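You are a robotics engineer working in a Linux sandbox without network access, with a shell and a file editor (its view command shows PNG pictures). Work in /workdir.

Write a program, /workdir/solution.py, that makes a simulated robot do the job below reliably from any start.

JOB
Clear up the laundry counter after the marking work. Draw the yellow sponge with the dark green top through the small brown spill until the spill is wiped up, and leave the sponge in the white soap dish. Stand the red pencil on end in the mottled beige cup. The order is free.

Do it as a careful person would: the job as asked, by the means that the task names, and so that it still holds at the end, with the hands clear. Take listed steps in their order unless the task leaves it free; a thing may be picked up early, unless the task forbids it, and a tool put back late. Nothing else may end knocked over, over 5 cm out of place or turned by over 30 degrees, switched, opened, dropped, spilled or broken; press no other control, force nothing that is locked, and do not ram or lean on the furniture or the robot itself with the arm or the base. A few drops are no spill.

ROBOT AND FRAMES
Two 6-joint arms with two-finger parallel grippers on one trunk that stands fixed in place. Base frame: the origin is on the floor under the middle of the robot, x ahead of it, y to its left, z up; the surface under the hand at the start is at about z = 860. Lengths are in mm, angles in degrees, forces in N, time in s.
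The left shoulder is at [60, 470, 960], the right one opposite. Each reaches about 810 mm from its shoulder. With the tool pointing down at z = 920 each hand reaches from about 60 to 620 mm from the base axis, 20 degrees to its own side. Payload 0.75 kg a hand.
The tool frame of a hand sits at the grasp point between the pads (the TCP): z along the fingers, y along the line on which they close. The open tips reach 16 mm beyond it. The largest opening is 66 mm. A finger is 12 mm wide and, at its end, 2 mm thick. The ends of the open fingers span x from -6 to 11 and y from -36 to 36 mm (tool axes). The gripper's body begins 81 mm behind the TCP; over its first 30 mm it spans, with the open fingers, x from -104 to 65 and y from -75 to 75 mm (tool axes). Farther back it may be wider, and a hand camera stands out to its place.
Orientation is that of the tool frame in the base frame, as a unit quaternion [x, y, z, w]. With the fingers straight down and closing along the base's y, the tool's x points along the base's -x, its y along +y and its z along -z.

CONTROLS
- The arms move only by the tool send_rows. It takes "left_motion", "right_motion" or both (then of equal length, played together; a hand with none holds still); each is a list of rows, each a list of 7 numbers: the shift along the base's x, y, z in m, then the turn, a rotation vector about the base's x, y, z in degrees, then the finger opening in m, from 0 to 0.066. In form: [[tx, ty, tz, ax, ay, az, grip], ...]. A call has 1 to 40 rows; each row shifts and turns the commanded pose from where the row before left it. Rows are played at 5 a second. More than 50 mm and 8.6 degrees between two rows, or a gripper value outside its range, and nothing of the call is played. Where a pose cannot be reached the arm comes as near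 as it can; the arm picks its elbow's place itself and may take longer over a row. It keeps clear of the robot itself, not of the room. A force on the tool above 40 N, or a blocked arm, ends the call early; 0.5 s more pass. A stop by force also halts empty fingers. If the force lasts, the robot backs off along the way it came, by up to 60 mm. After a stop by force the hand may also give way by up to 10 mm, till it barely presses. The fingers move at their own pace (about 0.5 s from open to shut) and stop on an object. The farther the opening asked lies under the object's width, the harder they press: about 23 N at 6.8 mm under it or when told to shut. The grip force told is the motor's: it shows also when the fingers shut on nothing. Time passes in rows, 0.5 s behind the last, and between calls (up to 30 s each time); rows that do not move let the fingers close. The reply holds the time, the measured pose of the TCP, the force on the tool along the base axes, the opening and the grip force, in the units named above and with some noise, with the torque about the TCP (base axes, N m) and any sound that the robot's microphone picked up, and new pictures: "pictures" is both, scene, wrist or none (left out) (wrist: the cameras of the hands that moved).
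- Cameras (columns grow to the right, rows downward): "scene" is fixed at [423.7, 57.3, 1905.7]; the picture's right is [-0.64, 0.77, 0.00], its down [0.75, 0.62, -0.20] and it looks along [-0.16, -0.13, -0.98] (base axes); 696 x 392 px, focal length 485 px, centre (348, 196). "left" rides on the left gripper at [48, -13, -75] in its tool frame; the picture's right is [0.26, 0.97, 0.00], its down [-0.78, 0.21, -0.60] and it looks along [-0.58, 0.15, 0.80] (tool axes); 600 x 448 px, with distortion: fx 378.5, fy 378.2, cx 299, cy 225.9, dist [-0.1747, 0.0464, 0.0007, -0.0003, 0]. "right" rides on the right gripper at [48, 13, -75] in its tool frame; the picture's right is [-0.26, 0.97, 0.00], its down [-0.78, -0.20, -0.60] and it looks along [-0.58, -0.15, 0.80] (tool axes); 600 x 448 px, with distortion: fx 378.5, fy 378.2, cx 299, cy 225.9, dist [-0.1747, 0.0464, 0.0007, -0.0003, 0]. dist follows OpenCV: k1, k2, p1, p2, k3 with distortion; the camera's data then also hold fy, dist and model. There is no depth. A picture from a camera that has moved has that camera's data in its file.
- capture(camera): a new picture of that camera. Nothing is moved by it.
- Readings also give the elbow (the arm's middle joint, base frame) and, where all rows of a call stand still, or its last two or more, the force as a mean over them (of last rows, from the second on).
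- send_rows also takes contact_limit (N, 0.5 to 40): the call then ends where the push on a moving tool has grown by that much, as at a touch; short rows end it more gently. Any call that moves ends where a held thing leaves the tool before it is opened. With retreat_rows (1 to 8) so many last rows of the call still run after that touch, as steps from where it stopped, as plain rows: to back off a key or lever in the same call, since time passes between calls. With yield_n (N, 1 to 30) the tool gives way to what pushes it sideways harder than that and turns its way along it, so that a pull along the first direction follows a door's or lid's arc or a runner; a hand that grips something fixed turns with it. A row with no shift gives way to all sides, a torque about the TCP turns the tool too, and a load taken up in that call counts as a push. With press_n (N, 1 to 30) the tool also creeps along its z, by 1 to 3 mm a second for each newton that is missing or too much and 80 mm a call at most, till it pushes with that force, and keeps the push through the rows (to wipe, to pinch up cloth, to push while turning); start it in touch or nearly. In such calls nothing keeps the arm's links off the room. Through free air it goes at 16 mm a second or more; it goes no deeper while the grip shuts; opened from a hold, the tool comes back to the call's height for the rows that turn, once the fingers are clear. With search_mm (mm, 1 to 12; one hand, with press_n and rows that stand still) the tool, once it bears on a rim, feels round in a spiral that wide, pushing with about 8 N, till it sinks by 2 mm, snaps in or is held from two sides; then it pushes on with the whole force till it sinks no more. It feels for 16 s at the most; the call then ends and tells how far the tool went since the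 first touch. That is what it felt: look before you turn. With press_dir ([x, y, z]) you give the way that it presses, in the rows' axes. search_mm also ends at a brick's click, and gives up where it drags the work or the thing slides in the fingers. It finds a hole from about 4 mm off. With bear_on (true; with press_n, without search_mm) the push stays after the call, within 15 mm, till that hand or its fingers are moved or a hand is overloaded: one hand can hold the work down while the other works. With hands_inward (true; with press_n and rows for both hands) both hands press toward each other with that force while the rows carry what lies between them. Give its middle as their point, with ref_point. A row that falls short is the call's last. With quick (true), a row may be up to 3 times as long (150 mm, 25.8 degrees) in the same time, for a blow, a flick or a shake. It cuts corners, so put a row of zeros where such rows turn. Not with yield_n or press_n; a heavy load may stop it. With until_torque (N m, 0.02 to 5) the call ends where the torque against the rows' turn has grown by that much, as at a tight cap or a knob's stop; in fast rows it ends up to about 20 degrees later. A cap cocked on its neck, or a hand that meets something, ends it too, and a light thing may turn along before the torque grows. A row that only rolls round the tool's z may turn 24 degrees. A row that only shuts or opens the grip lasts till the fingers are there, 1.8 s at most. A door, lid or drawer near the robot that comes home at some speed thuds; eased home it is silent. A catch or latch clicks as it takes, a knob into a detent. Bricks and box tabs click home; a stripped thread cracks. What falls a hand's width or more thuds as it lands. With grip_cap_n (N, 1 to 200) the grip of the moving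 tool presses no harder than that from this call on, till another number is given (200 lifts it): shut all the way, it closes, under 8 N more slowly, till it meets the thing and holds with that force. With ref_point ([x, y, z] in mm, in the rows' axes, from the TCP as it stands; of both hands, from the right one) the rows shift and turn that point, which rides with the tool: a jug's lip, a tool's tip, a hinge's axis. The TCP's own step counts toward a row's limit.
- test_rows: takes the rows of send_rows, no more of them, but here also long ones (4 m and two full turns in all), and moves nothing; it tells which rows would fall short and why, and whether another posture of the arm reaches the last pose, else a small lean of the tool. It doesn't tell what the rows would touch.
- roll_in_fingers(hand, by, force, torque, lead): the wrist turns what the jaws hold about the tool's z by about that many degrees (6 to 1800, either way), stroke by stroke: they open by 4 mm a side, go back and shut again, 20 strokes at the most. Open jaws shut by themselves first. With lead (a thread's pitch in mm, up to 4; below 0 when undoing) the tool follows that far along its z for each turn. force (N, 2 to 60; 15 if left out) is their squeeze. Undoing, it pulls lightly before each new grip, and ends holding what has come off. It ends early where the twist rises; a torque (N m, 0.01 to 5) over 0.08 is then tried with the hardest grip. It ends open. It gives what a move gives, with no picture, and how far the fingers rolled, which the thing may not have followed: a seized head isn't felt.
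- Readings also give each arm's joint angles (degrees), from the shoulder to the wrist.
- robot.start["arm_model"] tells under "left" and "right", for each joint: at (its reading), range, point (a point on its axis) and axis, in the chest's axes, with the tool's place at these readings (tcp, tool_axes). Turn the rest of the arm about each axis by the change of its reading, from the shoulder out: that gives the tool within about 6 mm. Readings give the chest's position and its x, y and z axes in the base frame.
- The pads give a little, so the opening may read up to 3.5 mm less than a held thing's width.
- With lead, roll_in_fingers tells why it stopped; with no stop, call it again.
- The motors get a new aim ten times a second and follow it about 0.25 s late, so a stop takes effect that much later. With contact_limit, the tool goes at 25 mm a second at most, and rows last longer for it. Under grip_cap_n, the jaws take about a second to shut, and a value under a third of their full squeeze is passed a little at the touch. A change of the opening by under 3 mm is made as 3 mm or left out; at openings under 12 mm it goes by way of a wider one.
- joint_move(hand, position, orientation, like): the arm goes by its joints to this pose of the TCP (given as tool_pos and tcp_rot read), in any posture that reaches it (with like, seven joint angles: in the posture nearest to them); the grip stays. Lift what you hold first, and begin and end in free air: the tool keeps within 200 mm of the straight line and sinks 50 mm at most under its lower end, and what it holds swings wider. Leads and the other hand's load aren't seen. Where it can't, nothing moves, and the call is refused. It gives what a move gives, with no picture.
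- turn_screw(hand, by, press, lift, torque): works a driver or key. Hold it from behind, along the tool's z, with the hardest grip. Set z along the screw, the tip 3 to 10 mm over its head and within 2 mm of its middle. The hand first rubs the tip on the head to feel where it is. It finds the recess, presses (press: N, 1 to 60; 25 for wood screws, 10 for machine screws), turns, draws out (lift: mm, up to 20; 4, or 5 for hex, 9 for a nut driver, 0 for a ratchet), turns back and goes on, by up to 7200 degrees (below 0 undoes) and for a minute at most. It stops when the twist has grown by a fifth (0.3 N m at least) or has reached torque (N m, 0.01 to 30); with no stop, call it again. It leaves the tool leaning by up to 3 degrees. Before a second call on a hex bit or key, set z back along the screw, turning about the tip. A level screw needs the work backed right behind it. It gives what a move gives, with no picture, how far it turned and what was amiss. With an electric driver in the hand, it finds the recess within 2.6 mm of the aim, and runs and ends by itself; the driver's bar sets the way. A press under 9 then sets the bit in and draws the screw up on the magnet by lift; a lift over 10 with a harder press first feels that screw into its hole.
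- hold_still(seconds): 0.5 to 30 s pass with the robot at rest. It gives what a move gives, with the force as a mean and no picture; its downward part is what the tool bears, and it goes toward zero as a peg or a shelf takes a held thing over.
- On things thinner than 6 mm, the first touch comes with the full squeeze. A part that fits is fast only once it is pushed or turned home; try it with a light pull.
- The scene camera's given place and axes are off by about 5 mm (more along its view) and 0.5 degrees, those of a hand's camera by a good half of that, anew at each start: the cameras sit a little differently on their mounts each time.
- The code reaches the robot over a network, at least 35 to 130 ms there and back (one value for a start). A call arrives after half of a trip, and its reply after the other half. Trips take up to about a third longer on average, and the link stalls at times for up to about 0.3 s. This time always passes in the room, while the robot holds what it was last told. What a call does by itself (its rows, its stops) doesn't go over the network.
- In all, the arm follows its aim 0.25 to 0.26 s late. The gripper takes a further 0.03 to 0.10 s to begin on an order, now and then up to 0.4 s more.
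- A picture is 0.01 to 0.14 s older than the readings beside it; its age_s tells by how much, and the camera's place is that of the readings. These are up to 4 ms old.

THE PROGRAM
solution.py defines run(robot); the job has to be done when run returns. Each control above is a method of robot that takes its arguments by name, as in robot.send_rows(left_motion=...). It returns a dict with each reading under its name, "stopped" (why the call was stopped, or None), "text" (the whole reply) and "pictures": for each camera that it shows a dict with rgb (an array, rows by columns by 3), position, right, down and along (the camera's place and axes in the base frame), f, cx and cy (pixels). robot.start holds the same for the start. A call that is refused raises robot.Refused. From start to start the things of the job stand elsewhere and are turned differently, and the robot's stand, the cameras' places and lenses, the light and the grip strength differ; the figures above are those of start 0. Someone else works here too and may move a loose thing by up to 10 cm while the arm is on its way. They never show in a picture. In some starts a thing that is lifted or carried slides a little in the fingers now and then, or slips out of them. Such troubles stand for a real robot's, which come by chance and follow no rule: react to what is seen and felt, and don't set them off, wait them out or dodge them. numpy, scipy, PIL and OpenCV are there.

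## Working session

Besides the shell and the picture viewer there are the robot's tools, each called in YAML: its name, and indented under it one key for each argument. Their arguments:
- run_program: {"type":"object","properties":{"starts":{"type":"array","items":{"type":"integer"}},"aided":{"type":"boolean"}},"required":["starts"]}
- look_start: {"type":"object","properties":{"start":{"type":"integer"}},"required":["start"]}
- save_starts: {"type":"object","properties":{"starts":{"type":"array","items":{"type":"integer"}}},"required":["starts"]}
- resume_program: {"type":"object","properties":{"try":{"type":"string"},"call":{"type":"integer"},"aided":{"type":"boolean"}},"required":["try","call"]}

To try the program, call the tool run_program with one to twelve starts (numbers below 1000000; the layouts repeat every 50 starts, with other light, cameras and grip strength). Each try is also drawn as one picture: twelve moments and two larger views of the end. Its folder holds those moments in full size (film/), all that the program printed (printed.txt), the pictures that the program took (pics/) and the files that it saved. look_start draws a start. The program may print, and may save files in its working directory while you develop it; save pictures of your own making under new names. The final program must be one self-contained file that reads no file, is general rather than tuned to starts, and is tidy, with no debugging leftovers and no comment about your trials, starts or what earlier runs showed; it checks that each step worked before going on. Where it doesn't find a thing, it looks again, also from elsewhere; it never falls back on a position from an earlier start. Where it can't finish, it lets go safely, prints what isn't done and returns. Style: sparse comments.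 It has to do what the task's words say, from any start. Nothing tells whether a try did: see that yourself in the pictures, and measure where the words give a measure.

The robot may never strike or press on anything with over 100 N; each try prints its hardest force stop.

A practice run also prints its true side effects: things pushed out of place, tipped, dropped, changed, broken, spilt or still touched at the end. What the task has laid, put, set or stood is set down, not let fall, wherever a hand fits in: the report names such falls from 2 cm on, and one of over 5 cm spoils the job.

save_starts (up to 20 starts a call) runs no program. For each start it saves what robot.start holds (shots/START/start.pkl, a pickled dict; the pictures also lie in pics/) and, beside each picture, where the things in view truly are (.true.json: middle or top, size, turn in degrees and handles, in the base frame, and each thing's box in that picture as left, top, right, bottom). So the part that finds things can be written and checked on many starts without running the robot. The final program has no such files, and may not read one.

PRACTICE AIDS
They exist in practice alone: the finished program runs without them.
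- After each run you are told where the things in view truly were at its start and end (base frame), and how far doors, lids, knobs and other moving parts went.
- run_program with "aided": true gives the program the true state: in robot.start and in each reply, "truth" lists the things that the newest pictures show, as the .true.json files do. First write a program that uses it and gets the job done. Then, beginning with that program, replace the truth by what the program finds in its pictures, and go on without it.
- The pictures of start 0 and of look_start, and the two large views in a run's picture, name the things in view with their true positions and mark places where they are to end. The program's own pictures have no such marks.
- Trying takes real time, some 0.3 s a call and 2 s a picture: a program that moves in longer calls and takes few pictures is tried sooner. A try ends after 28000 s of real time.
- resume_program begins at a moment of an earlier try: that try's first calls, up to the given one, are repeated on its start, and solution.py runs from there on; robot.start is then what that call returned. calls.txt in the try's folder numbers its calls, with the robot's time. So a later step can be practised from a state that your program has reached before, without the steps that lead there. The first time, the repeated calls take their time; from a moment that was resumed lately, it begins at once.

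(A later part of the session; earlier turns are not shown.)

```bash
cd /workdir && cat src/d_hand.py src/e_fit.py
```

```text
ARM, WRIST = 604.0, 200.0  # from the shoulder to the wrist, and from there to the grasp point
STRETCH = 575.0  # in a straighter arm the joints' friction alone may read as an overload
FINGERTIP = np.array([8.0, 0.0, TIP])
SOFTNESS = np.array([0.3, 0.4, 0.15, 1.5, 0.6, 0.0])  # degrees per N m, for each joint
FRICTION = np.array([[-0.4, -3.3, -2.1, -0.1, -0.3, 0], [0.4, 1.8, 1.6, 0.1, 0.3, 0]])  # N m
FRICTION_PER_MM = np.array([[0, -0.006, 0, 0, 0, 0], [0, 0.002, 0, 0, 0, 0]])


class Trouble(Exception):
    """A step did not go as planned."""


def finger_outline(view, rot, pos):
    """Points on the silhouette of the open fingertips in a hand's picture, and points just outside."""
    front, back, outer = np.array([[8.1, 33, TIP], [-1.6, 33, TIP], [8.1, 35.4, TIP]])
    edges = ((outer + [5.9, 11.5, -28], outer), (front, back), (back, back + [-10.1, 2.8, -28]))
    steps = np.linspace(0.1, 0.9, 12)[:, None]
    points, outside = [], []
    for side in (1, -1):
        for start, end in edges:
            uv = view.project((start + (end - start) * steps) * [1, side, 1], rot, pos)
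            along = (uv[-1] - uv[0]) / np.linalg.norm(uv[-1] - uv[0])
            points.append(uv)
            outside.append(uv + side * np.array([-along[1], along[0]]))
    return np.vstack(points), np.vstack(outside)


def block(xs, ys, zs):
    """Points that fill a box."""
    axes = [np.linspace(low, high, int((high - low) / 28) + 2) for low, high in (xs, ys, zs)]
    return np.stack(np.meshgrid(*axes), -1).reshape(-1, 3)


BODY = np.vstack([block((-28, 28), (-76, 76), (-108, -81)), block((38, 66), (-26, 26), (-98, -68)),
                  block((-120, -40), (-26, 26), (-140, -90)), block((-45, 45), (-45, 45), (-245, -130))])


def fingers(opening):
    sections = (((-2, 8), (0, 3), TIP), ((-7, 11), (0, 8), 2), ((-12, 14), (0, 14), -12), ((-28, 28), (0, 27), -42))
    return np.array([(x, side * (opening / 2 + y), z)
                     for xs, ys, z in sections for x in xs for y in ys for side in (1, -1)])


def hull(pos, rot, opening, load=()):
    """Points all over the gripper and what it holds."""
    return pos + np.vstack([BODY, fingers(opening), *load]) @ rot.T


class Hand:
    def __init__(self, robot, side, readings):
        self.robot, self.side, self.readings = robot, side, readings
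        self.kin = Kinematics(robot.start["arm_model"][side], np.array(robot.start["chest position"]))
        self.shoulder = self.kin.points[1]
        self.grip, self.load, self.most_stretch = OPEN, [], STRETCH
        self.tilt, self.lift = np.eye(3), 0.0  # how the hand truly lies against its readings
        self.lens = View(robot.start["pictures"][side])
        self.eye_rot, self.eye_pos = self.rot.T @ self.lens.rot, (self.lens.pos - self.pos) @ self.rot

    def read(self, name):
        return np.array(self.readings[f"{self.side}_{name}"], float)

    @property
    def pos(self):
        return self.read("tool_pos") + self.lift * UP

    @property
    def rot(self):
        return self.tilt @ Rotation.from_quat(self.read("tcp_rot")).as_matrix()

    def solve(self, pos, rot, joints):
        return self.kin.inverse(pos - self.lift * UP, self.tilt.T @ rot, joints)

    @property
    def joints(self):
        rough = self.read("joint angles")[self.kin.used]
        fine = self.solve(self.pos, self.rot, rough)
        return rough if fine is None else fine

    @property
    def width(self):
        return float(self.read("gripper_width"))

    @property
    def holds(self):
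        return self.read("gripper_force") > 1.5 and self.width > 3

    def outward(self, pos):
        return heading(np.asarray(pos)[:2] - self.shoulder[:2])

    def posture(self, pos, rot):
        """The joint angles for a pose with the elbow up and the wrist bent forward, or None."""
        wrist = pos - WRIST * rot[:, 2]
        span = wrist - self.shoulder
        if np.linalg.norm(span) > ARM - 7:
            return None
        slope = np.degrees(np.arctan2(np.hypot(*span[:2]), span[2]))
        bend = np.degrees(np.arccos(np.linalg.norm(span) / ARM))
        rest = attitude(self.outward(wrist), 180 - slope - bend).T @ rot
        sign = self.kin.axes[0, 2]
        return self.solve(pos, rot, [sign * self.outward(wrist), slope - bend - 11, 2 * bend + 11,
                                     sign * heading(rest[:, 2]), np.degrees(np.arccos(np.clip(rest[2, 2], -1, 1))),
                                     sign * heading(rest[2] * [-1, 1, 0])])

    def stretch(self, pos, rot):
        return np.linalg.norm(pos - WRIST * rot[:, 2] - self.shoulder)

    def reaches(self, pos, rot, extra=0.0):
        if self.stretch(pos, rot) > self.most_stretch + extra:
            return False
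        joints = self.posture(pos, rot)
        return self.kin.margin(joints) > 2 and joints[4] > 12

    def lean_to_reach(self, pos, rot, pivot, most=40):
        """The least outward lean about pivot that brings a pose within reach, and that pose; or None."""
        for lean in range(0, most + 1, 4):
            swing = turn(-lean * toward(self.outward(pivot) + 90))
            pose = pivot + swing @ (pos - pivot), swing @ rot
            if self.reaches(*pose):
                return lean, pose
        return None

    def above(self, pos, rot, rise):
        found = self.lean_to_reach(pos + rise * UP, rot, pos + rise * UP)
        if not found:
            raise Trouble("a place is out of reach")
        return found[1]

    def sweep(self, postures):
        """Poses on the way through postures, with the joints turning evenly."""
        poses = []
        for start, end in zip([self.joints] + postures, postures):
            speeds = [self.kin.forward(joints)[2] @ (end - start) for joints in np.linspace(start, end, 5)]
            count = max(max(np.linalg.norm(s[:3]) / 30, np.linalg.norm(s[3:]) / 6, 1) for s in speeds)
            for joints in np.linspace(start, end, int(np.ceil(count)) + 1)[1:]:
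                pos, rot, _ = self.kin.forward(joints)
                poses.append((pos + self.lift * UP, self.tilt @ rot))
        return poses

    def line(self, stops, step):
        """Poses on the straight way through stops."""
        poses = []
        for (pos, rot), (next_pos, next_rot) in zip([(self.pos, self.rot)] + stops, stops):
            spin = turn_of(next_rot @ rot.T)
            count = int(max(np.linalg.norm(next_pos - pos) / step, np.linalg.norm(spin) / 6)) + 1
            poses += [(pos + (next_pos - pos) * k, turn(spin * k) @ rot) for k in np.arange(1, count + 1) / count]
        return poses

    def strain(self):
        """How far each joint trails its command, and how far it does so when sliding back or forth."""
        tcp, rot, jacobian = self.kin.forward(self.joints)
        force, lever = self.read("ft_force"), WRIST * rot[:, 2]
        torque = np.degrees(jacobian[:3]).T @ force + jacobian[3:].T @ (
            1000 * self.read("wrist_torque") - np.cross(lever, force))
        stretch = np.linalg.norm((tcp - lever - self.shoulder)[:2]) - 390
        return -torque / 1000 * SOFTNESS, *((FRICTION + stretch * FRICTION_PER_MM) * SOFTNESS)

    def rows_for(self, poses):
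        """Rows through as many poses as one call takes, each joint led by its friction."""
        rows, joints, (lag, low, high) = [], self.joints, self.strain()
        pos, rot, _ = self.kin.forward(joints + lag)
        for count, pose in enumerate(poses, 1):
            last, joints = joints, self.solve(*pose, joints)
            if joints is None:
                raise Trouble("a pose is out of reach")
            step = joints - last
            edge = np.where(step > 0, np.maximum(lag, high), np.minimum(lag, low))
            lag = lag + (edge - lag) * np.minimum(np.abs(step) / 0.15, 1)
            next_pos, next_rot, _ = self.kin.forward(joints + lag)
            shift, spin = next_pos - pos, turn_of(next_rot @ rot.T)
            parts = int(max(np.linalg.norm(shift) / 48, np.linalg.norm(spin) / 8.3)) + 1
            rows += [[*(shift / 1000 / parts), *(spin / parts), self.grip / 1000]] * parts
            pos, rot = next_pos, next_rot
            if len(rows) > 34:
                break
        return rows[:40], count

    def play(self, poses, **options):
        """Move through poses; the reason for an early stop, or None."""
        for _ in range(12):
            rows, count = self.rows_for(poses)
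            stopped = self.send(rows, **options)
            if stopped and ("left the tool" not in stopped or self.load and not self.holds):
                return stopped
            if stopped:  # soft foam sets that stop off without leaving the fingers
                count = np.argmin([np.linalg.norm(pos - self.pos) + 3 * np.linalg.norm(turn_of(rot @ self.rot.T))
                                   for pos, rot in poses[:count]])
            poses = poses[count:]
            if not poses:
                return None
        return "the move did not come to its end"

    def send(self, rows, **options):
        try:
            reply = self.robot.send_rows(**{f"{self.side}_motion": np.array(rows, float).tolist()}, **options)
        except self.robot.Refused as refusal:
            raise Trouble(f"a move was refused ({refusal})") from refusal
        self.readings.update(reply)
        if "passed its limit" in (reply["stopped"] or "") and self.stretch(self.pos, self.rot) > STRETCH - 20:
            self.most_stretch = max(self.most_stretch - 6, STRETCH - 24)
        return reply["stopped"]

    def rest(self, rows=1, **options):
        return self.send([[0, 0, 0, 0, 0, 0, self.grip / 1000]] * rows, **options)

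    def go(self, pos, rot=None, step=30.0, **options):
        return self.play(self.line([(pos, self.rot if rot is None else rot)], step), **options)

    def settle(self, pos, rot, tolerance=1.5, tries=6):
        """Work off what the joints' friction and sag leave of a move."""
        for _ in range(tries):
            if np.linalg.norm(pos - self.pos) < tolerance and np.linalg.norm(turn_of(rot @ self.rot.T)) < 1.5:
                break
            self.go(pos, rot)

    def set_grip(self, opening, rows=2, **options):
        self.grip = float(opening)
        return self.rest(rows, **options)

    def look(self):
        self.rest(pictures="wrist")
        view = View(self.readings["pictures"][self.side], self.rot @ self.eye_rot, self.pos + self.rot @ self.eye_pos)
        view.free = self.past_fingers(self.width)
        return view

    def sees(self, points, pos, rot, margin):
        """Whether the camera would show all points from a pose, and nearly all past the open fingers."""
        uv = self.lens.project(points, rot @ self.eye_rot, pos + rot @ self.eye_pos)
        inside = (uv > margin).all() and (uv < np.array(self.lens.rgb.shape[1::-1]) - margin).all()
        return inside and sample(self.past_fingers(OPEN), uv[None]).mean() > 0.85

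    def adopt(self, sighting, top):
        """Correct the hand's tilt and height by a thing known to lie level at top, and return that thing."""
        fix = turn(-sighting.tilt)
        centre = self.pos + fix @ (sighting.centre - self.pos)
        self.tilt, self.lift = fix @ self.tilt, self.lift + top - centre[2]
        return Thing(centre, sighting.yaw)

    def past_fingers(self, opening):
        free = np.full(self.lens.rgb.shape[:2], 255, np.uint8)
        blade = [(8.1, 0, TIP), (-1.6, 0, TIP), (8.1, 2.4, TIP), (19, 24, -36), (19, 0, -36), (-21, 0, -36)]
        root = [(x, y, z) for x in (-28, 28) for y in (0, 27) for z in (-38, -50)]
        for side in (1, -1):
            for corners in (np.array(blade), np.array(root)):
                points = np.vstack([corners * k + corner * (1 - k) for corner in corners for k in (0.25, 0.5, 1)])
                uv = self.lens.project((points + [0, opening / 2, 0]) * [1, side, 1], self.eye_rot, self.eye_pos)
                cv2.fillConvexPoly(free, cv2.convexHull(np.int32(uv)), 0)
        return np.float32(cv2.erode(free, np.ones((9, 9))) > 0)

    def hide(self, view):
        """Mark what this arm covers in another camera's picture."""
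        wrist, elbow = self.pos - WRIST * self.rot[:, 2], self.read("elbow")
        cube = block((-45, 45), (-45, 45), (-45, 45))
        parts = (hull(self.pos, self.rot, self.width, self.load), np.vstack([wrist + cube, elbow + cube]),
                 np.vstack([elbow + cube, self.shoulder + cube]))
        for points in parts:
            cv2.fillConvexPoly(view.free, cv2.convexHull(np.int32(view.project(points))), 0)

    def calibrate(self, views):
        """Find where the camera sits from the open fingertips, the only dark thing common to all views."""
        view = views[0]
        dark = ramp(np.max([v.rgb.max(2) for v in views], 0).astype(np.float32), 170, 30)
        soft = cv2.GaussianBlur(dark, (0, 0), 2)

        def contrast(pos):
            uv, outside = finger_outline(view, self.eye_rot, pos)
            normals = 4 * (outside - uv)
            return (sample(soft, (uv - normals)[None]) - sample(soft, (uv + normals)[None])).mean()

        shifts = np.arange(-9, 9.1, 1.5)
        rough = max((self.eye_pos + self.eye_rot @ [a, b, 0] for a in shifts for b in shifts), key=contrast)
        x, share, _ = fit_outline(
            lambda x: finger_outline(view, self.eye_rot @ turn(x[3:]), rough + x[:3]), np.zeros(6),
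            [4, 4, 4, 0.3, 0.3, 0.3], [(dark, reach) for reach in (10, 5, 3)], np.ones_like(dark))
        if share > 0.6:
            self.eye_pos, self.eye_rot = rough + x[:3], self.eye_rot @ turn(x[3:])
        return share > 0.6


def box_rim(shape, spacing=3.0):
    """Points round a rounded rectangle, and their outward normals."""
    points, normals = [], []
    inner = np.array(shape[:2]) - shape[2]
    for k, corner in enumerate(([1, 1], [-1, 1], [-1, -1], [1, -1])):
        for angle in np.arange(90 * k + 15, 90 * k + 90, 30):
            normals.append(toward(angle)[:2])
            points.append(inner * corner + shape[2] * normals[-1])
        normal, along = toward(90 * k + 90)[:2], toward(90 * k + 180)[:2]
        for step in np.arange(spacing / 2, 2 * inner[k % 2], spacing):
            normals.append(normal)
            points.append(inner * corner + shape[2] * normal + step * along)
    return np.array(points), np.array(normals)


def outline_of(thing, shape, heights):
    rim = thing.xy + box_rim(shape, 10)[0] @ turn([0, 0, thing.yaw])[:2, :2].T
    return np.vstack([np.c_[rim, np.full(len(rim), z)] for z in heights])


class Sighting(Thing):
    """A box's top as fitted in a hand's picture."""

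    def __init__(self, centre, rot, score=1.0):
        super().__init__(centre, heading(rot[:, 0]), score)
        self.centre, self.rot = centre, rot
        self.tilt = turn_of(rot @ turn([0, 0, -self.yaw]))


class BoxFit:
    """Fits a box, of which the sides that face the camera show edges at the given depths under its top."""

    def __init__(self, view, guess, shape, top, depths):
        self.view, self.middle, self.yaw = view, at(guess.xy, top), guess.yaw
        self.across = toward(heading(self.middle - view.pos) + 90)
        points, normals = box_rim(shape)
        facing = ((guess.local(view.pos) - points) * normals).sum(1) > 0
        parts = [(~facing, 0.0)] + [(facing, depth) for depth in depths]
        self.points = np.vstack([np.c_[points, np.full(len(points), -depth)][part] for part, depth in parts])
        self.normals = np.vstack([np.c_[normals, np.zeros(len(points))][part] for part, _ in parts])
        self.far = np.arange(len(self.points)) < (~facing).sum()

    def pose(self, x):
        tilt = x[3] * self.across + x[4] * np.cross(self.across, UP)
        return self.middle + x[:3], turn(tilt) @ turn([0, 0, self.yaw + x[5]])

    def outline(self, x):
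        centre, rot = self.pose(x)
        return [self.view.project(centre + (self.points + out * self.normals) @ rot.T) for out in (0.0, 0.5)]

    def fit(self, start, tilts, score, reaches, used=True):
        stages = [(score, reach) for reach in reaches]
        return fit_outline(self.outline, start, [30, 30, 15, *tilts, 10], stages, self.view.free, used)

    def result(self, x, share, support):
        self.view.dbg = self.outline(x)[0]
        return Sighting(*self.pose(x), share) if share > 0.7 and support > 20 else None


def largest_patch(mask):
    labels = ndimage.label(mask)[0]
    return np.argwhere(labels == 1 + np.argmax(np.bincount(labels.ravel(), minlength=2)[1:]))[:, ::-1]


def rough_place(view, score, guess, shape, top):
    return best_box(view, score, top, shape, (-99, -2), (4, 12), region(guess.xy, 60))


def fit_sponge(view, guess, top=SPONGE_TOP, tilt=4.0):
    score = greenish(view.tone)
    box = BoxFit(view, rough_place(view, score, guess, SPONGE, top), SPONGE, top, [7.0])
    return box.result(*box.fit(np.zeros(6), [tilt, tilt], score, (40, 30, 20, 12, 6, 3, 3)))


def fit_dish(view, guess):
    """The near wall may look white or mirror the wood, so its rim and foot are sought together."""
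    pale, blue = grey(view.tone), view.tone[..., 2] - view.tone[..., 1]
    box = BoxFit(view, rough_place(view, pale, guess, DISH, DISH_TOP), DISH, DISH_TOP, [1.0, 14.5])
    rough = box.fit(np.zeros(6), [1, 2], pale, (30, 20, 12, 6), box.far)[0]
    fits = []
    for tilt in np.arange(-7, 7.1, 1.4):
        x = box.fit(np.r_[rough[:3], tilt, rough[4:]], [0.05, 2], pale, (12, 5), box.far)[0]
        fits.append(box.fit(x, [4, 4], blue, (6, 4, 3)))
    return box.result(*max(fits, key=lambda fit: fit[2]))


def fit_held(view, centre, rot, spread=(5, 0.6, 2, 2, 0.6, 1)):
    """The sponge's top near where it should be between the fingers, which dent the middle of its sides."""
    inside = copy.copy(view)
    inside.rot, inside.pos = rot.T @ view.rot, (view.pos - centre) @ rot
    score = greenish(view.tone)
    patch = largest_patch(ndimage.binary_opening(score * view.free > 0.5, iterations=3))
    if not len(patch):
        return None
    filled = cv2.fillConvexPoly(np.zeros_like(score), cv2.convexHull(np.int32(patch)), 1.0)
    box = BoxFit(inside, Thing((0, 0)), SPONGE, 0.0, [7.0])
    stages = [(filled, reach) for reach in (70, 50, 30, 15)] + [(score, reach) for reach in (10, 6, 4)]
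    x, share, support = fit_outline(box.outline, np.zeros(6), spread, stages, view.free, np.abs(box.points[:, 0]) > 27)
    view.dbg = box.outline(x)[0]; view.raw = x, share, support
    if share < 0.5 or support < 10:
        return None
    shift, spin = box.pose(x)
    return Sighting(centre + rot @ shift, rot @ spin, share)


def rim_shows(view, sponge):
    """Whether the dish's rim is seen round the sponge."""
    points, normals = box_rim(DISH)
    bands = [at(sponge.xy, DISH_TOP) + np.c_[points + out * normals, np.zeros(len(points))] @ turn([0, 0, sponge.yaw]).T
             for out in range(-8, 7, 2)]
    return (sample(white(view.tone), view.project(np.array(bands))).max(0) > 0.4).mean() > 0.35


def paint_pixels(view, near):
    """The pixels of the largest red patch among those for which near holds."""
    mask = red(view.tone) * view.free > 0.5
    uv = np.argwhere(mask)[:, ::-1]
    if len(uv):
        mask[uv[:, 1], uv[:, 0]] = near(uv)
    return largest_patch(ndimage.binary_closing(mask, iterations=2))


def long_axis(points, way):
    """Both ends of a strip of points; the second lies toward way."""
    middle, axis = points.mean(0), np.linalg.eigh(np.cov(points.T))[1][:, -1]
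    axis *= 1 if axis @ way > 0 else -1
    return middle + np.percentile((points - middle) @ axis, [0.5, 99.5])[:, None] * axis


def fit_pencil(view, guess, yaw):
    """The pencil from close by, where only the end that points toward yaw need be seen."""
    def laid(uv):
        return view.hit(uv, TABLE + PENCIL_RADIUS)[:, :2]

    uv = paint_pixels(view, lambda uv: box_distance(guess.local(laid(uv)), (PAINT_HALF + 25, 22.0, 0.0)) < 0)
    if len(uv) < 600:
        return None
    start, end = long_axis(laid(uv), toward(yaw)[:2])
    return Thing(end - (PAINT_HALF + 2) * toward(heading(end - start))[:2], heading(end - start))


def cup_edges():
    """Edges of the cup seen from -x and above, about the middle of its rim, and the way to their darker side."""
    round_, sides = np.c_[ring(1.0, 36), np.zeros(36)], np.array([[0, 1.0, 0], [0, -1.0, 0]])
    far, near = round_[round_[:, 0] > -0.1], round_[round_[:, 0] < -0.2]
    parts = [(CUP_RADIUS * far, far), (CUP_INSIDE * round_, -round_),
             ((CUP_RADIUS - 1.5) * near + (TABLE - CUP_TOP) * UP, near)]
    parts += [((CUP_RADIUS - 0.01 * depth) * sides - depth * UP, sides) for depth in range(6, 88, 5)]
    return [np.vstack(column) for column in zip(*parts)]


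def fit_cup(view, guess):
    """The cup from the side: it is bluer than the wood and the shadows, and its rim is the brightest part."""
    points, darker = cup_edges()
    middle = at(guess.xy, CUP_TOP)

    def outline(x):
        rot = turn([x[3], x[4], 0]) @ turn([0, 0, heading(middle + x[:3] - view.pos)])
        return [view.project(middle + x[:3] + (points + out * darker) @ rot.T) for out in (0.0, 0.5)]

    blue = view.tone[..., 2] - view.tone[..., 1]
    slope = np.dstack(np.gradient(cv2.GaussianBlur(blue, (0, 0), 1.6))[::-1])
    slope = np.float32(slope * (view.free / (0.02 + np.linalg.norm(slope, axis=2)))[..., None])
    uv, outside = outline(np.zeros(5))
    normals = (outside - uv) / np.linalg.norm(outside - uv, axis=1, keepdims=True)
    distance, best = np.linalg.norm((middle - view.pos)[:2]), (0, None)
    places = np.array([(distance + farther, 0, CUP_TOP + higher - view.pos[2])
                       for farther in range(-112, 113, 16) for higher in range(-36, 37, 2)])
    for aside in range(-120, 121, 2):
        frame = turn([0, 0, heading(middle - view.pos) + np.degrees(aside / distance)])
        votes = -(sample(slope, view.project(view.pos + (places[:, None] + points) @ frame.T)) * normals).sum(2).mean(1)
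        best = max(best, (votes.max(), view.pos + frame @ places[np.argmax(votes)] - middle), key=first)
    if best[0] < 0.32:
        return None
    x, share, _ = fit_outline(outline, np.r_[best[1], 0, 0], [30, 30, 30, 3, 3],
                              [(blue, reach) for reach in (7, 5, 4, 3)], view.free)
    view.dbg = outline(x)[0]
    return Sighting(middle + x[:3], turn([x[3], x[4], 0]), share) if share > 0.45 else None


def seen_from_cup(view, cup):
    """The view with its camera placed as it stands to the middle of the cup's rim."""
    moved = copy.copy(view)
    moved.rot, moved.pos = cup.rot.T @ view.rot, (view.pos - cup.centre) @ cup.rot
    return moved


def pencil_rays(view):
    """Rays to the upper and the lower end of the red that shows over the cup, in a view seen from the cup; or None."""
    ahead = toward(heading(-view.pos))

    def beside_cup(uv):
        rays = view.rays(uv)
        return view.pos - rays * (view.pos @ ahead) / np.maximum(rays @ ahead, 0.1)[:, None]

    uv = paint_pixels(view, lambda uv: np.linalg.norm(beside_cup(uv) - 50 * UP, axis=1) < 150)
    if len(uv) < 40:
        return None
    rays = long_axis(beside_cup(uv), -UP) - view.pos
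    return rays / np.linalg.norm(rays, axis=1, keepdims=True)


def hanging_pencil(views):
    """The pencil's lower end, and the way it points, from two views seen from the cup; or None."""
    rays = [pencil_rays(view) for view in views]
    if any(pair is None for pair in rays):
        return None
    across = [np.eye(3) - np.outer(low, low) for _, low in rays]
    end = np.linalg.solve(sum(across), sum(a @ view.pos for a, view in zip(across, views)))
    way = np.cross(*(np.cross(*pair) for pair in rays))
    way *= -np.sign(way[2]) / np.linalg.norm(way)
    if np.linalg.norm(across[0] @ (end - views[0].pos)) > 6:
        return None
    return end + (PENCIL_HALF - PAINT_HALF) * way, way


def pencil_in_cup(view, cup):
    """Whether the red goes out of sight behind the near half of the cup's rim."""
    view = seen_from_cup(view, cup)
    rays = pencil_rays(view)
    if rays is None:
        return False
    spot = view.pos - rays[1] * view.pos[2] / rays[1][2]
    return np.linalg.norm(spot) < CUP_RADIUS + 12 and spot @ toward(heading(view.pos)) > -8
```

```bash
cd /workdir && cat src/f_counter.py src/g_sponge.py
```

```text
FINDERS = {"sponge": find_sponge, "dish": find_dish, "pencil": find_pencil, "cup": find_cup}
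SOLIDS = {"sponge": (SPONGE, SPONGE_TOP), "dish": (DISH, DISH_TOP), "cup": ((CUP_RADIUS,) * 3, CUP_TOP),
          "pencil": ((PENCIL_HALF, PENCIL_RADIUS, 0.0), TABLE + 2 * PENCIL_RADIUS)}
CLUTTER_TOP = TABLE + 130


class Counter:
    """What lies where, and how the hands get about between it."""

    def __init__(self, robot):
        self.robot, readings = robot, dict(robot.start)
        self.left, self.right = (Hand(robot, side, readings) for side in ("left", "right"))
        self.things, self.view, self.spill = {}, None, None
        self.clutter = self.walls = self.bare = np.full(GRID.shape[:2], 999.0)  # distances from these
        self.front = CORNER[0]

    def home(self, hand):
        """Out of the scene camera's way; over the counter with a load."""
        x, z = (self.front + 110, 1030) if hand.load else (hand.shoulder[0] + 170, 1130)
        return np.array([x, hand.shoulder[1], z]), attitude(0)

    def get_ready(self):
        for hand in (self.left, self.right):
            views = [View(self.robot.start["pictures"][hand.side])]
            pos, rot = self.home(hand)
            for stop in ((hand.pos + pos) / 2 + [40, 0, 0], pos):
                hand.go(stop, rot)
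                views.append(hand.look())
            hand.calibrate(views)

    def picture(self):
        view = View(self.robot.capture(camera="scene")["pictures"]["scene"])
        self.left.hide(view)
        self.right.hide(view)
        return view

    def survey(self):
        """Note the things of the job and all else that stands on the counter."""
        for hand in (self.right, self.left):
            if np.linalg.norm(hand.pos - self.home(hand)[0]) > 20:
                self.park(hand)
        self.view = self.picture()
        self.things = {name: finder(self.view, region()) for name, finder in FINDERS.items()}
        if not self.left.load and not self.right.load:
            self.map_clutter(self.view)

    def map_clutter(self, view):
        wood, seen = from_above(view, wooden(view.tone), TABLE)
        middle = np.abs(GRID[0, :, 1]) < 330
        self.front = GRID[np.argmax(wood[:, middle].mean(1) > 0.55), 0, 0]
        flat = from_above(view, np.maximum(brown(view.tone), ramp(view.tone[..., 0], -0.2, -0.4)
                                           * ramp(view.tone[..., 1], -0.1, 0.1)), TABLE)[0]
        other = (wood + flat < 0.5) & (seen > 0) & (GRID[..., 0] > self.front + 20)
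        known = np.zeros_like(other)
        for name, thing in self.things.items():
            if thing:
                shape, top = SOLIDS[name]
                for z in (TABLE, top):
                    spots = view.pos[:2] + (GRID - view.pos[:2]) * (view.pos[2] - z) / (view.pos[2] - TABLE)
                    known |= box_distance(thing.local(spots), shape) < 8
        self.bare = CELL * ndimage.distance_transform_edt(~ndimage.binary_opening((wood < 0.5) & ~known, iterations=3))
        other = ndimage.binary_opening(other & ~known, iterations=6)
        self.clutter = CELL * ndimage.distance_transform_edt(~other)
        back = GRID[..., 0] > self.front + 250
        unseen = ndimage.binary_opening(seen == 0, iterations=3) & back
        walls = ndimage.binary_propagation(unseen | other & back & (np.abs(GRID[..., 1]) > 470),
                                           mask=(unseen | other) & back)
        self.walls = CELL * ndimage.distance_transform_edt(~walls)

    def search(self, finder):
        """Look once more from above, and then along the counter with the free hands."""
        found = finder(self.picture(), region())
        for hand in (self.right, self.left):
            if found is None and not hand.load:
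                for y in (350, 210, 70):
                    pos = np.array([self.front - 10, np.copysign(y, hand.shoulder[1]), 1060])
                    self.travel(hand, *hand.above(pos, attitude(0, 4), 0))
                    found = finder(hand.look(), region())
                    if found is not None:
                        break
                self.park(hand)
        return found

    def find(self, name):
        self.things[name] = self.things[name] or self.search(FINDERS[name])
        if not self.things[name]:
            raise Trouble(f"the {name} is nowhere to be seen")
        return self.things[name]

    def shift_all(self, shift):
        """Take up the scene camera's error, which is much the same all over the counter."""
        if np.linalg.norm(shift) < 25:
            for thing in filter(None, self.things.values()):
                thing.xy = thing.xy + shift

    def gap(self, points, skip=()):
        """The least distance of points from the things on the counter."""
        cells = cells_of(points)
        gaps = [self.walls[cells], np.maximum(self.clutter[cells], points[:, 2] - CLUTTER_TOP)]
        for name, thing in self.things.items():
            if thing and name not in skip:
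                shape, top = SOLIDS[name]
                gaps.append(np.maximum(box_distance(thing.local(points), shape), points[:, 2] - top))
        return float(np.min(gaps))

    def travel(self, hand, pos, rot, skip=()):
        """Take a hand to a pose by the lowest way that is clear."""
        def room(pose):
            points = hull(*pose, hand.grip, hand.load)
            return min(self.gap(points, skip), points[:, 2].min() - TABLE)

        goal = hand.posture(pos, rot)
        if goal is None:
            raise Trouble("a place is out of reach")
        enough, ways = min(25, room((hand.pos, hand.rot)) - 3, room((pos, rot)) - 3), []
        for rise in (0, 30, 60, 100, 150):
            z = min(hand.pos[2], pos[2]) + rise
            stops = [hand.lean_to_reach(at(p, z), r, at(p, z)) for p, r in ((hand.pos, hand.rot), (pos, rot)) if p[2] < z]
            way = hand.sweep([hand.posture(*stop[1]) for stop in stops if stop] + [goal])
            ways.append((min(map(room, way)), way))
            if ways[-1][0] >= enough:
                break
        if hand.play(max(ways, key=first)[1]):
            raise Trouble("the arm was stopped on its way")

    def park(self, hand):
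        hand.grip = hand.grip if hand.load else OPEN
        self.travel(hand, *self.home(hand))

    def withdraw(self, hand):
        """Take an empty hand up from whatever it is near."""
        if hand.pos[2] < CUP_TOP + 50:
            hand.go(*hand.above(hand.pos, hand.rot, 45), step=10)
        hand.set_grip(OPEN)

    def vantage(self, hand, points, pos, rot, margin):
        """Look from the nearest place behind or above a pose from which the hand's camera shows all points."""
        yaw, best = yaw_pitch(rot)[0], (np.inf, None)
        for rise in (0, 25, 50, 90):
            for back in range(5, 260, 15):
                found = hand.lean_to_reach(pos + rise * UP - back * toward(yaw), rot, points.mean(0))
                if found and hand.sees(points, *found[1], margin):
                    gap = min(self.gap(hull(*found[1], OPEN)), found[1][0][2] - pos[2] + 15)
                    best = min(best, (np.hypot(rise, back) + 3 * found[0] + 6 * max(0, 15 - gap), found[1]),
                               key=first)
                    break
        if best[1] is None:
            raise Trouble("there is no place to look from")
        self.travel(hand, *best[1])
        return hand.look()

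    def poke(self, hand, spot, way, distance, skip):
        """Push with the nearly shut fingertips against an upright face at spot."""
        opening, best = 14.0, (np.inf, None)
        for swing in range(-90, 91, 30):
            for pitch in (30, 10):
                rot = attitude(hand.outward(spot) + swing, pitch)
                found = hand.lean_to_reach(spot + distance * way - TIP * rot[:, 2], rot, spot + distance * way, 32)
                if found:
                    rot = found[1][1]
                    points = fingers(opening) @ rot.T
                    points = points[points[:, 2] < points[:, 2].min() + 26]
                    tips = points[:8]
                    flare = (points @ way).max() - (tips @ way).max()
                    lead = tips.mean(0) + way * ((points @ way).max() - tips.mean(0) @ way)
                    pos = spot - at(lead, tips[:, 2].min())
                    gap = min(self.gap(hull(pos + k * way, rot, opening), skip) for k in (-8, distance))
                    cost = 2 * flare + np.ptp(tips[:, 2]) + 0.2 * found[0] + 2 * max(0, 15 - gap) + 0.03 * abs(swing)
                    best = min(best, (cost, (pos, rot)), key=first)
        if best[1] is None:
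            raise Trouble("a place is out of reach")
        pos, rot = best[1]
        hand.grip = opening
        self.travel(hand, *hand.above(pos - 10 * way, rot, 35))
        hand.settle(*hand.above(pos - 10 * way, rot, 0), tolerance=2.5, tries=3)
        hand.go(*hand.above(pos + distance * way, rot, 0), step=4)
        hand.play(hand.line([hand.above(pos - 6 * way, rot, rise) for rise in (3, 40)], 12))
        hand.set_grip(OPEN)


DISH_FLOOR, DISH_INSIDE = TABLE + 4, np.array([51.0, 36.0])
SPONGE_HEIGHT = SPONGE_TOP - TABLE
SPONGE_BODY = block((-48, 48), (-33, 33), (-SPONGE_HEIGHT, 0))
SPONGE_CORNERS = np.array([[48.0, 33, 0], [-48, 33, 0], [-48, -33, 0], [48, -33, 0]])
PUSH = 12.0
FIRM, LIGHT = (16.0, 44.0), (13.0, 52.0)  # how far the fingertips go under the sponge's top, and their opening
PITCHES = (48, 40, 32, 24)


def grip_on(pitch, depth):
    """The middle of the sponge's top and its axes, in the tool's frame."""
    rot = attitude(0, pitch)
    return FINGERTIP + rot.T @ [0, 0, depth], rot.T


def pitch_costs(depth, plan):
    return {pitch: min(plan(grip_on(pitch, depth))[0], 300) + 0.1 * abs(pitch - 30) for pitch in PITCHES}


class Sponge:
    """Takes, carries and sets down the sponge with the right hand."""

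    def __init__(self, counter):
        self.counter, self.hand = counter, counter.right
        self.held = self.taken_from = self.level = None

    def glance(self, name, height, rot, margin):
        """Fit the sponge or the dish in one picture, and level the hand by it."""
        (shape, top), guess = SOLIDS[name], self.counter.things[name]
        view = self.counter.vantage(self.hand, outline_of(guess, shape, (top, top - 12)), at(guess.xy, height), rot, margin)
        sighting = (fit_sponge if name == "sponge" else fit_dish)(view, guess)
        if not sighting or abs(sighting.centre[2] - top) > 28 or np.linalg.norm(sighting.tilt) > 24:
            raise Trouble(f"the {name} is not where it was")
        self.counter.things[name] = self.hand.adopt(sighting, top)
        return self.counter.things[name]

    def sight(self, name, pose):
        """Look from above, and then from near the pose in which the hand will work; the thing and the first look."""
        hand = self.hand
        far = self.glance(name, TABLE + 115, attitude(yaw_pitch(pose(self.counter.find(name))[1])[0], 12), 50)
        overview = far, (hand.pos, hand.rot), (hand.tilt, hand.lift)
        near = self.glance(name, TABLE + 68, pose(far)[1], 22)
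        if np.linalg.norm(near.xy - far.xy) > 16 or abs(wrap(near.yaw - far.yaw, 180)) > 10:
            raise Trouble(f"the {name} has been moved")
        return near, overview

    def entry(self, sponge, yaw, pitch, side, depth):
        """The fingers open no wider than the sponge: one goes down first and pushes it, then the other follows."""
        stages = [(9, -14, 18), (9, 9, 18), (4, 9, 18), (0, 9, 18), (-4, 9, 18)]
        stages += [(-4 - (PUSH - 4) * k, 9 + 3 * k, 18 * (1 - k)) for k in np.linspace(0, 1, 9)[1:]]
        stages += [(-PUSH, deeper, 0) for deeper in np.arange(depth, 12, -4)[::-1]]
        poses = []
        for out, deep, roll in stages:
            rot = turn(-side * roll * toward(yaw)) @ attitude(yaw, pitch)
            place = at(sponge.xy, SPONGE_TOP - deep) + side * (OPEN / 2 + out) * toward(yaw + 90)
            poses.append((place - rot @ (FINGERTIP + [0, side * OPEN / 2, 0]), rot))
        return poses

    def entry_cost(self, sponge, poses):
        poses = [poses[k] for k in (0, 1, 4, -1)]
        if not all(self.hand.reaches(*pose, extra=18) for pose in poses):
            return np.inf
        pos, rot = poses[-1]
        yaw, pushed = yaw_pitch(rot)[0], pos + rot @ FINGERTIP
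        body = at(pushed, SPONGE_TOP) + SPONGE_BODY @ turn([0, 0, yaw]).T
        gap = min(self.counter.gap(np.vstack([hull(*pose, OPEN), body]), ("sponge",)) for pose in poses)
        stretch = max(self.hand.stretch(*pose) for pose in poses)
        return (2 * max(0, 20 - gap) + 0.5 * max(0, self.counter.front + 50 - pushed[0]) + 2 * max(0, stretch - 565)
                + 0.1 * abs(wrap(yaw - self.hand.outward(sponge.xy))) + 0.03 * abs(wrap(yaw - yaw_pitch(self.hand.rot)[0])))

    def best_entry(self, sponge, depth, costs):
        options = [(costs[pitch], self.entry(sponge, yaw, pitch, side, depth))
                   for pitch in PITCHES for yaw in (sponge.yaw, sponge.yaw + 180) for side in (1, -1)]
        cost, poses = min(((cost + self.entry_cost(sponge, poses), poses) for cost, poses in options), key=first)
        if not np.isfinite(cost):
            raise Trouble("the sponge is out of reach")
        return poses

    def take(self, depth, squeeze, costs, level=None):
        """Pick the sponge up; costs tells for each pitch of the fingers how badly it suits the work to come."""
        hand = self.hand
        sponge = self.sight("sponge", lambda guess: self.best_entry(guess, depth, costs)[-1])[0]
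        poses = self.best_entry(sponge, depth, costs)
        self.counter.travel(hand, *poses[0], ("sponge",))
        hand.settle(*poses[0], tolerance=2)
        hand.go(*poses[1], step=10)
        hand.settle(*poses[1], tolerance=2)
        hand.play(poses[2:])
        hand.settle(*poses[-1], tries=2)
        hand.set_grip(squeeze, 3)
        top, (yaw, pitch) = at(poses[-1][0] + poses[-1][1] @ FINGERTIP, SPONGE_TOP), yaw_pitch(hand.rot)
        self.hold((top - hand.pos) @ hand.rot * [1, 0, 1], attitude(0, pitch).T)
        self.taken_from, self.level = Thing(top, yaw), level or (hand.tilt, hand.lift)
        self.counter.things["sponge"] = None
        hand.go(*hand.above(hand.pos, hand.rot, 28))
        self.measure()
        return sponge

    def hold(self, centre, rot):
        self.held = centre, rot
        self.hand.load = [centre + SPONGE_BODY @ rot.T]

    def measure(self):
        """Check that the sponge is still held, and note how it sits."""
        hand = self.hand
        seen = fit_held(hand.look(), hand.pos + hand.rot @ self.held[0], hand.rot @ self.held[1])
        if not hand.holds:
            raise Trouble("the sponge left the fingers")
        if seen:
            self.hold((seen.centre - hand.pos) @ hand.rot, hand.rot.T @ seen.rot)

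    def sole_at(self, held, xy, z, yaw, most):
        """The lean, and the pose that puts the held sponge's lowest edge at height z; or None."""
        rot = turn([0, 0, yaw]) @ held[1].T
        found = self.hand.lean_to_reach(at(xy, z + SPONGE_HEIGHT) - rot @ held[0], rot, at(xy, z), most)
        if not found:
            return None
        lean, (pos, rot) = found
        lowest = (pos + (held[0] + SPONGE_BODY @ held[1].T) @ rot.T)[:, 2].min()
        pos = pos + (z - lowest) * UP
        return (lean, (pos, rot)) if (pos + BODY @ rot.T)[:, 2].min() > TABLE + 12 else None

    def let_go(self):
        """Open and rise; the sponge fills the whole opening, so see that it stays behind."""
        hand, (centre, spin) = self.hand, self.held
        pos, rot = hand.pos, hand.rot
        self.counter.things["sponge"] = Thing(pos + rot @ centre, yaw_pitch(rot)[0])
        self.held, hand.load = None, []
        for _ in range(4):
            hand.set_grip(OPEN, 3)
            hand.play(hand.line([hand.above(pos, rot, rise) for rise in (20, 48)], 5))
            if not self.clings(hand.look(), pos + rot @ centre, rot @ spin):
                return
            hand.go(pos, rot, step=8)
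            hand.set_grip(LIGHT[1], 3)
        raise Trouble("the sponge clings to the fingers")

    def clings(self, view, centre, rot):
        """Whether green shows between the fingertips that is not the sponge lying where it was let go."""
        lying = fit_held(view, centre, rot, (8, 8, 5, 3, 3, 5))
        if lying and lying.score > 0.75 and np.linalg.norm(lying.centre - centre) < 14:
            return False
        between = self.hand.pos + (FINGERTIP + np.linspace(-15, 15, 15)[:, None] * [0, 1, 0]) @ self.hand.rot.T
        return sample(greenish(view.tone), view.project(between + 10 * UP)[None]).mean() > 0.6

    def resting_pose(self):
        """The pose for setting the sponge on bare wood within easy reach, near where it lay."""
        counter, hand, place, spots, options = self.counter, self.hand, self.taken_from, [], []
        for shift in itertools.product(range(-140, 141, 20), repeat=2):
            for yaw in (place.yaw, hand.outward(place.xy + shift)):
                spot = Thing(place.xy + shift, yaw)
                points = outline_of(spot, SPONGE, [TABLE])
                gap = min(counter.gap(points), counter.bare[cells_of(points)].min())
                if counter.spill is not None:
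                    gap = min(gap, box_distance(spot.local(counter.spill), SPONGE).min())
                spots.append((0.1 * np.hypot(*shift) + 0.04 * abs(wrap(yaw - place.yaw)) + max(0, 25 - gap), spot))
        for cost, spot in sorted(spots, key=first)[:40]:
            found = self.sole_at(self.held, spot.xy, TABLE, spot.yaw, 12)
            if found:
                lean, pose = found
                gap = counter.gap(hull(*pose, OPEN))
                options.append((cost + 2 * lean + 2 * max(0, 20 - gap) + 0.3 * max(0, hand.stretch(*pose) - 530), pose))
        if not options:
            raise Trouble("the sponge cannot be set down")
        return min(options, key=first)[1]

    def put_back(self):
        hand = self.hand
        hand.tilt, hand.lift = self.level
        pose = self.resting_pose()
        self.counter.travel(hand, *hand.above(*pose, 28))
        hand.go(*pose, step=8)
        hand.settle(*pose, tolerance=2.5, tries=2)
        self.let_go()

    def recover(self):
        if self.held and self.hand.holds:
            self.put_back()
        else:
            self.held, self.hand.load = None, []
            self.hand.set_grip(OPEN)
            self.counter.withdraw(self.hand)


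class SpongeChore:
    def __init__(self, sponge):
        self.sponge, self.counter, self.hand = sponge, sponge.counter, sponge.hand

    def recover(self, last):
        self.sponge.recover()


class Wiping(SpongeChore):
    task = "wiping up the spill"
    press = 9.0

    def done(self):
        counter = self.counter
        if counter.spill is not None:
            return is_clean(counter.view, counter.spill)
        counter.spill = find_spill(counter.view, region())
        if counter.spill is None:
            counter.spill = counter.search(find_spill)
        if counter.spill is None:
            raise Trouble("the spill is nowhere to be seen")
        return False

    def strokes(self, spill, held, aside=0.0):
        """The cost, and the poses at both ends of a stroke across the spill with the sponge flat on the counter."""
        best, hand = (np.inf, None), self.hand
        body = [held[0] + SPONGE_BODY @ held[1].T]
        for swing in (0, 15, -15, 30, -30, 45, -45):
            yaw = hand.outward(spill.mean(0)) + swing
            local = Thing(spill.mean(0), yaw).local(spill)
            low, high = local.min(0), local.max(0)
            middle = at(spill.mean(0), TABLE) + toward(yaw) * ((low[0] + high[0]) / 2 + aside)
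            cost, ends = 0.1 * abs(swing), []
            for side, edge in ((-1, low[1]), (1, high[1])):
                choices = []
                for beyond in (36, 25, 12, 0, -12):
                    found = self.sponge.sole_at(held, middle + toward(yaw + 90) * (edge + side * beyond), TABLE, yaw, 16)
                    if found:
                        gap = self.counter.gap(hull(*found[1], FIRM[1], body), ("sponge",))
                        price = 0.3 * (36 - beyond) + 2 * max(0, 14 - gap) + 2 * found[0]
                        choices.append((price + 0.2 * max(0, hand.stretch(*found[1]) - 555), found[1]))
                price, pose = min(choices, key=first, default=(np.inf, None))
                cost, ends = cost + price, ends + [pose]
            best = min(best, (cost, ends), key=first)
        return best

    def run(self):
        sponge, hand, spill = self.sponge, self.hand, self.counter.spill
        listed = self.counter.find("sponge")
        seen = sponge.take(*FIRM, pitch_costs(FIRM[0], lambda held: self.strokes(spill, held)))
        if np.linalg.norm(seen.xy - listed.xy) < 25:
            spill = spill + seen.xy - listed.xy
        for aside in (-7, 7):
            ends = self.strokes(spill, sponge.held, aside)[1]
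            if not ends:
                raise Trouble("the spill is out of reach")
            start, end = ends
            self.counter.travel(hand, *hand.above(*start, 25))
            hand.settle(*hand.above(*start, 10), tolerance=2.5, tries=3)
            low = [(pos - self.press * UP, rot) for pos, rot in (start, end, start)]
            if hand.play(hand.line(low + [hand.above(*start, 28)], 12)):
                hand.go(*hand.above(hand.pos, hand.rot, 30))
                self.press -= 4
            sponge.measure()
        self.press = min(self.press + 3, 15)
        sponge.put_back()


class Stowing(SpongeChore):
    task = "leaving the sponge in the soap dish"
    seated, dish, level = False, None, None

    def done(self):
        sponge = self.counter.things["sponge"]
        self.seated = self.seated and bool(sponge) and rim_shows(self.counter.view, sponge)
        return self.seated

    def pose(self, dish, held, usual=None):
        """The cost and the pose for setting the held sponge into the dish, with a heading near usual if given."""
        best = (np.inf, None)
        for yaw in (dish.yaw, dish.yaw + 180):
            found = self.sponge.sole_at(held, dish.xy, DISH_FLOOR + 2, yaw, 32)
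            if found:
                lean, (pos, rot) = found
                pos = pos - 0.1 * lean * toward(self.hand.outward(dish.xy))
                gap = self.counter.gap(hull(pos, rot, OPEN), ("sponge", "dish"))
                cost = lean + 2 * max(0, 20 - gap) + 0.03 * abs(wrap(yaw - self.hand.outward(dish.xy)))
                best = min(best, (cost + (usual is not None and 0.2 * abs(wrap(yaw - usual))), (pos, rot)), key=first)
        return best

    def reachable(self, *arguments):
        pose = self.pose(*arguments)[1]
        if not pose:
            raise Trouble("the dish is out of reach")
        return pose

    def uncover(self):
        """Take the sponge off a dish that it has missed."""
        things, sponge = self.counter.things, self.sponge
        dish = things["dish"] or self.dish
        if box_distance(dish.local(outline_of(self.counter.find("sponge"), SPONGE, [TABLE])), DISH).min() < -3:
            things["dish"] = dish
            sponge.take(*FIRM, pitch_costs(FIRM[0], lambda held: [0]), self.level)
            sponge.put_back()
            self.counter.survey()

    def run(self):
        sponge, hand = self.sponge, self.hand
        if self.dish:
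            self.uncover()
        costs = pitch_costs(LIGHT[0], lambda held: self.pose(self.counter.find("dish"), held))
        likely = grip_on(min(costs, key=costs.get), LIGHT[0])
        dish, overview = sponge.sight("dish", lambda guess: self.reachable(guess, likely))
        self.dish, self.level, yaw = dish, (hand.tilt, hand.lift), yaw_pitch(hand.rot)[0]
        sponge.take(*LIGHT, pitch_costs(LIGHT[0], lambda held: self.pose(dish, held, yaw)))
        hand.tilt, hand.lift = self.level
        self.counter.travel(hand, *hand.above(*self.reachable(dish, sponge.held, yaw), 30))
        sponge.measure()
        pose = self.reachable(dish, sponge.held, yaw)
        hand.settle(*hand.above(*pose, 15), tolerance=1.2)
        hand.go(*pose, step=5)
        hand.settle(*pose, tries=2)
        sponge.let_go()
        self.seat(*overview)
        self.seated = True

    def seat(self, dish, post, level):
        """From where the empty dish was seen, see that the sponge lies flat in it; push it off the rim if not."""
        self.hand.tilt, self.hand.lift = level
        for _ in range(6):
            self.counter.travel(self.hand, *post)
            seen = fit_sponge(self.hand.look(), dish, SPONGE_TOP + 8, 10.0)
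            if not seen or np.linalg.norm(seen.xy - dish.xy) > 40:
                break
            self.counter.things["sponge"] = seen
            tops = seen.centre + SPONGE_CORNERS @ seen.rot.T
            if tops[:, 2].max() < DISH_FLOOR + SPONGE_HEIGHT + 6.5:
                return
            self.nudge(dish, tops - SPONGE_HEIGHT * seen.rot[:, 2])
        raise Trouble("the sponge does not lie in the dish")

    def nudge(self, dish, corners):
        sides = []
        for k in range(4):
            out = toward(dish.yaw + 90 * k)
            pair = corners[np.argsort(corners @ out)[2:]]
            over = (pair - at(dish.xy, 0)) @ out - DISH_INSIDE[k % 2]
            sides.append(((pair[:, 2] + 0.6 * np.clip(over, -4, 12)).mean(), k, out, pair, over))
        _, _, out, pair, over = max(sides)
        spot = pair.mean(0) + np.clip((over[0] - over[1]) / 12, -0.3, 0.3) * (pair[0] - pair[1])
        self.counter.poke(self.hand, at(spot, DISH_TOP + 9), -out, max(over.max(), 0) + 8, ("sponge", "dish"))
```

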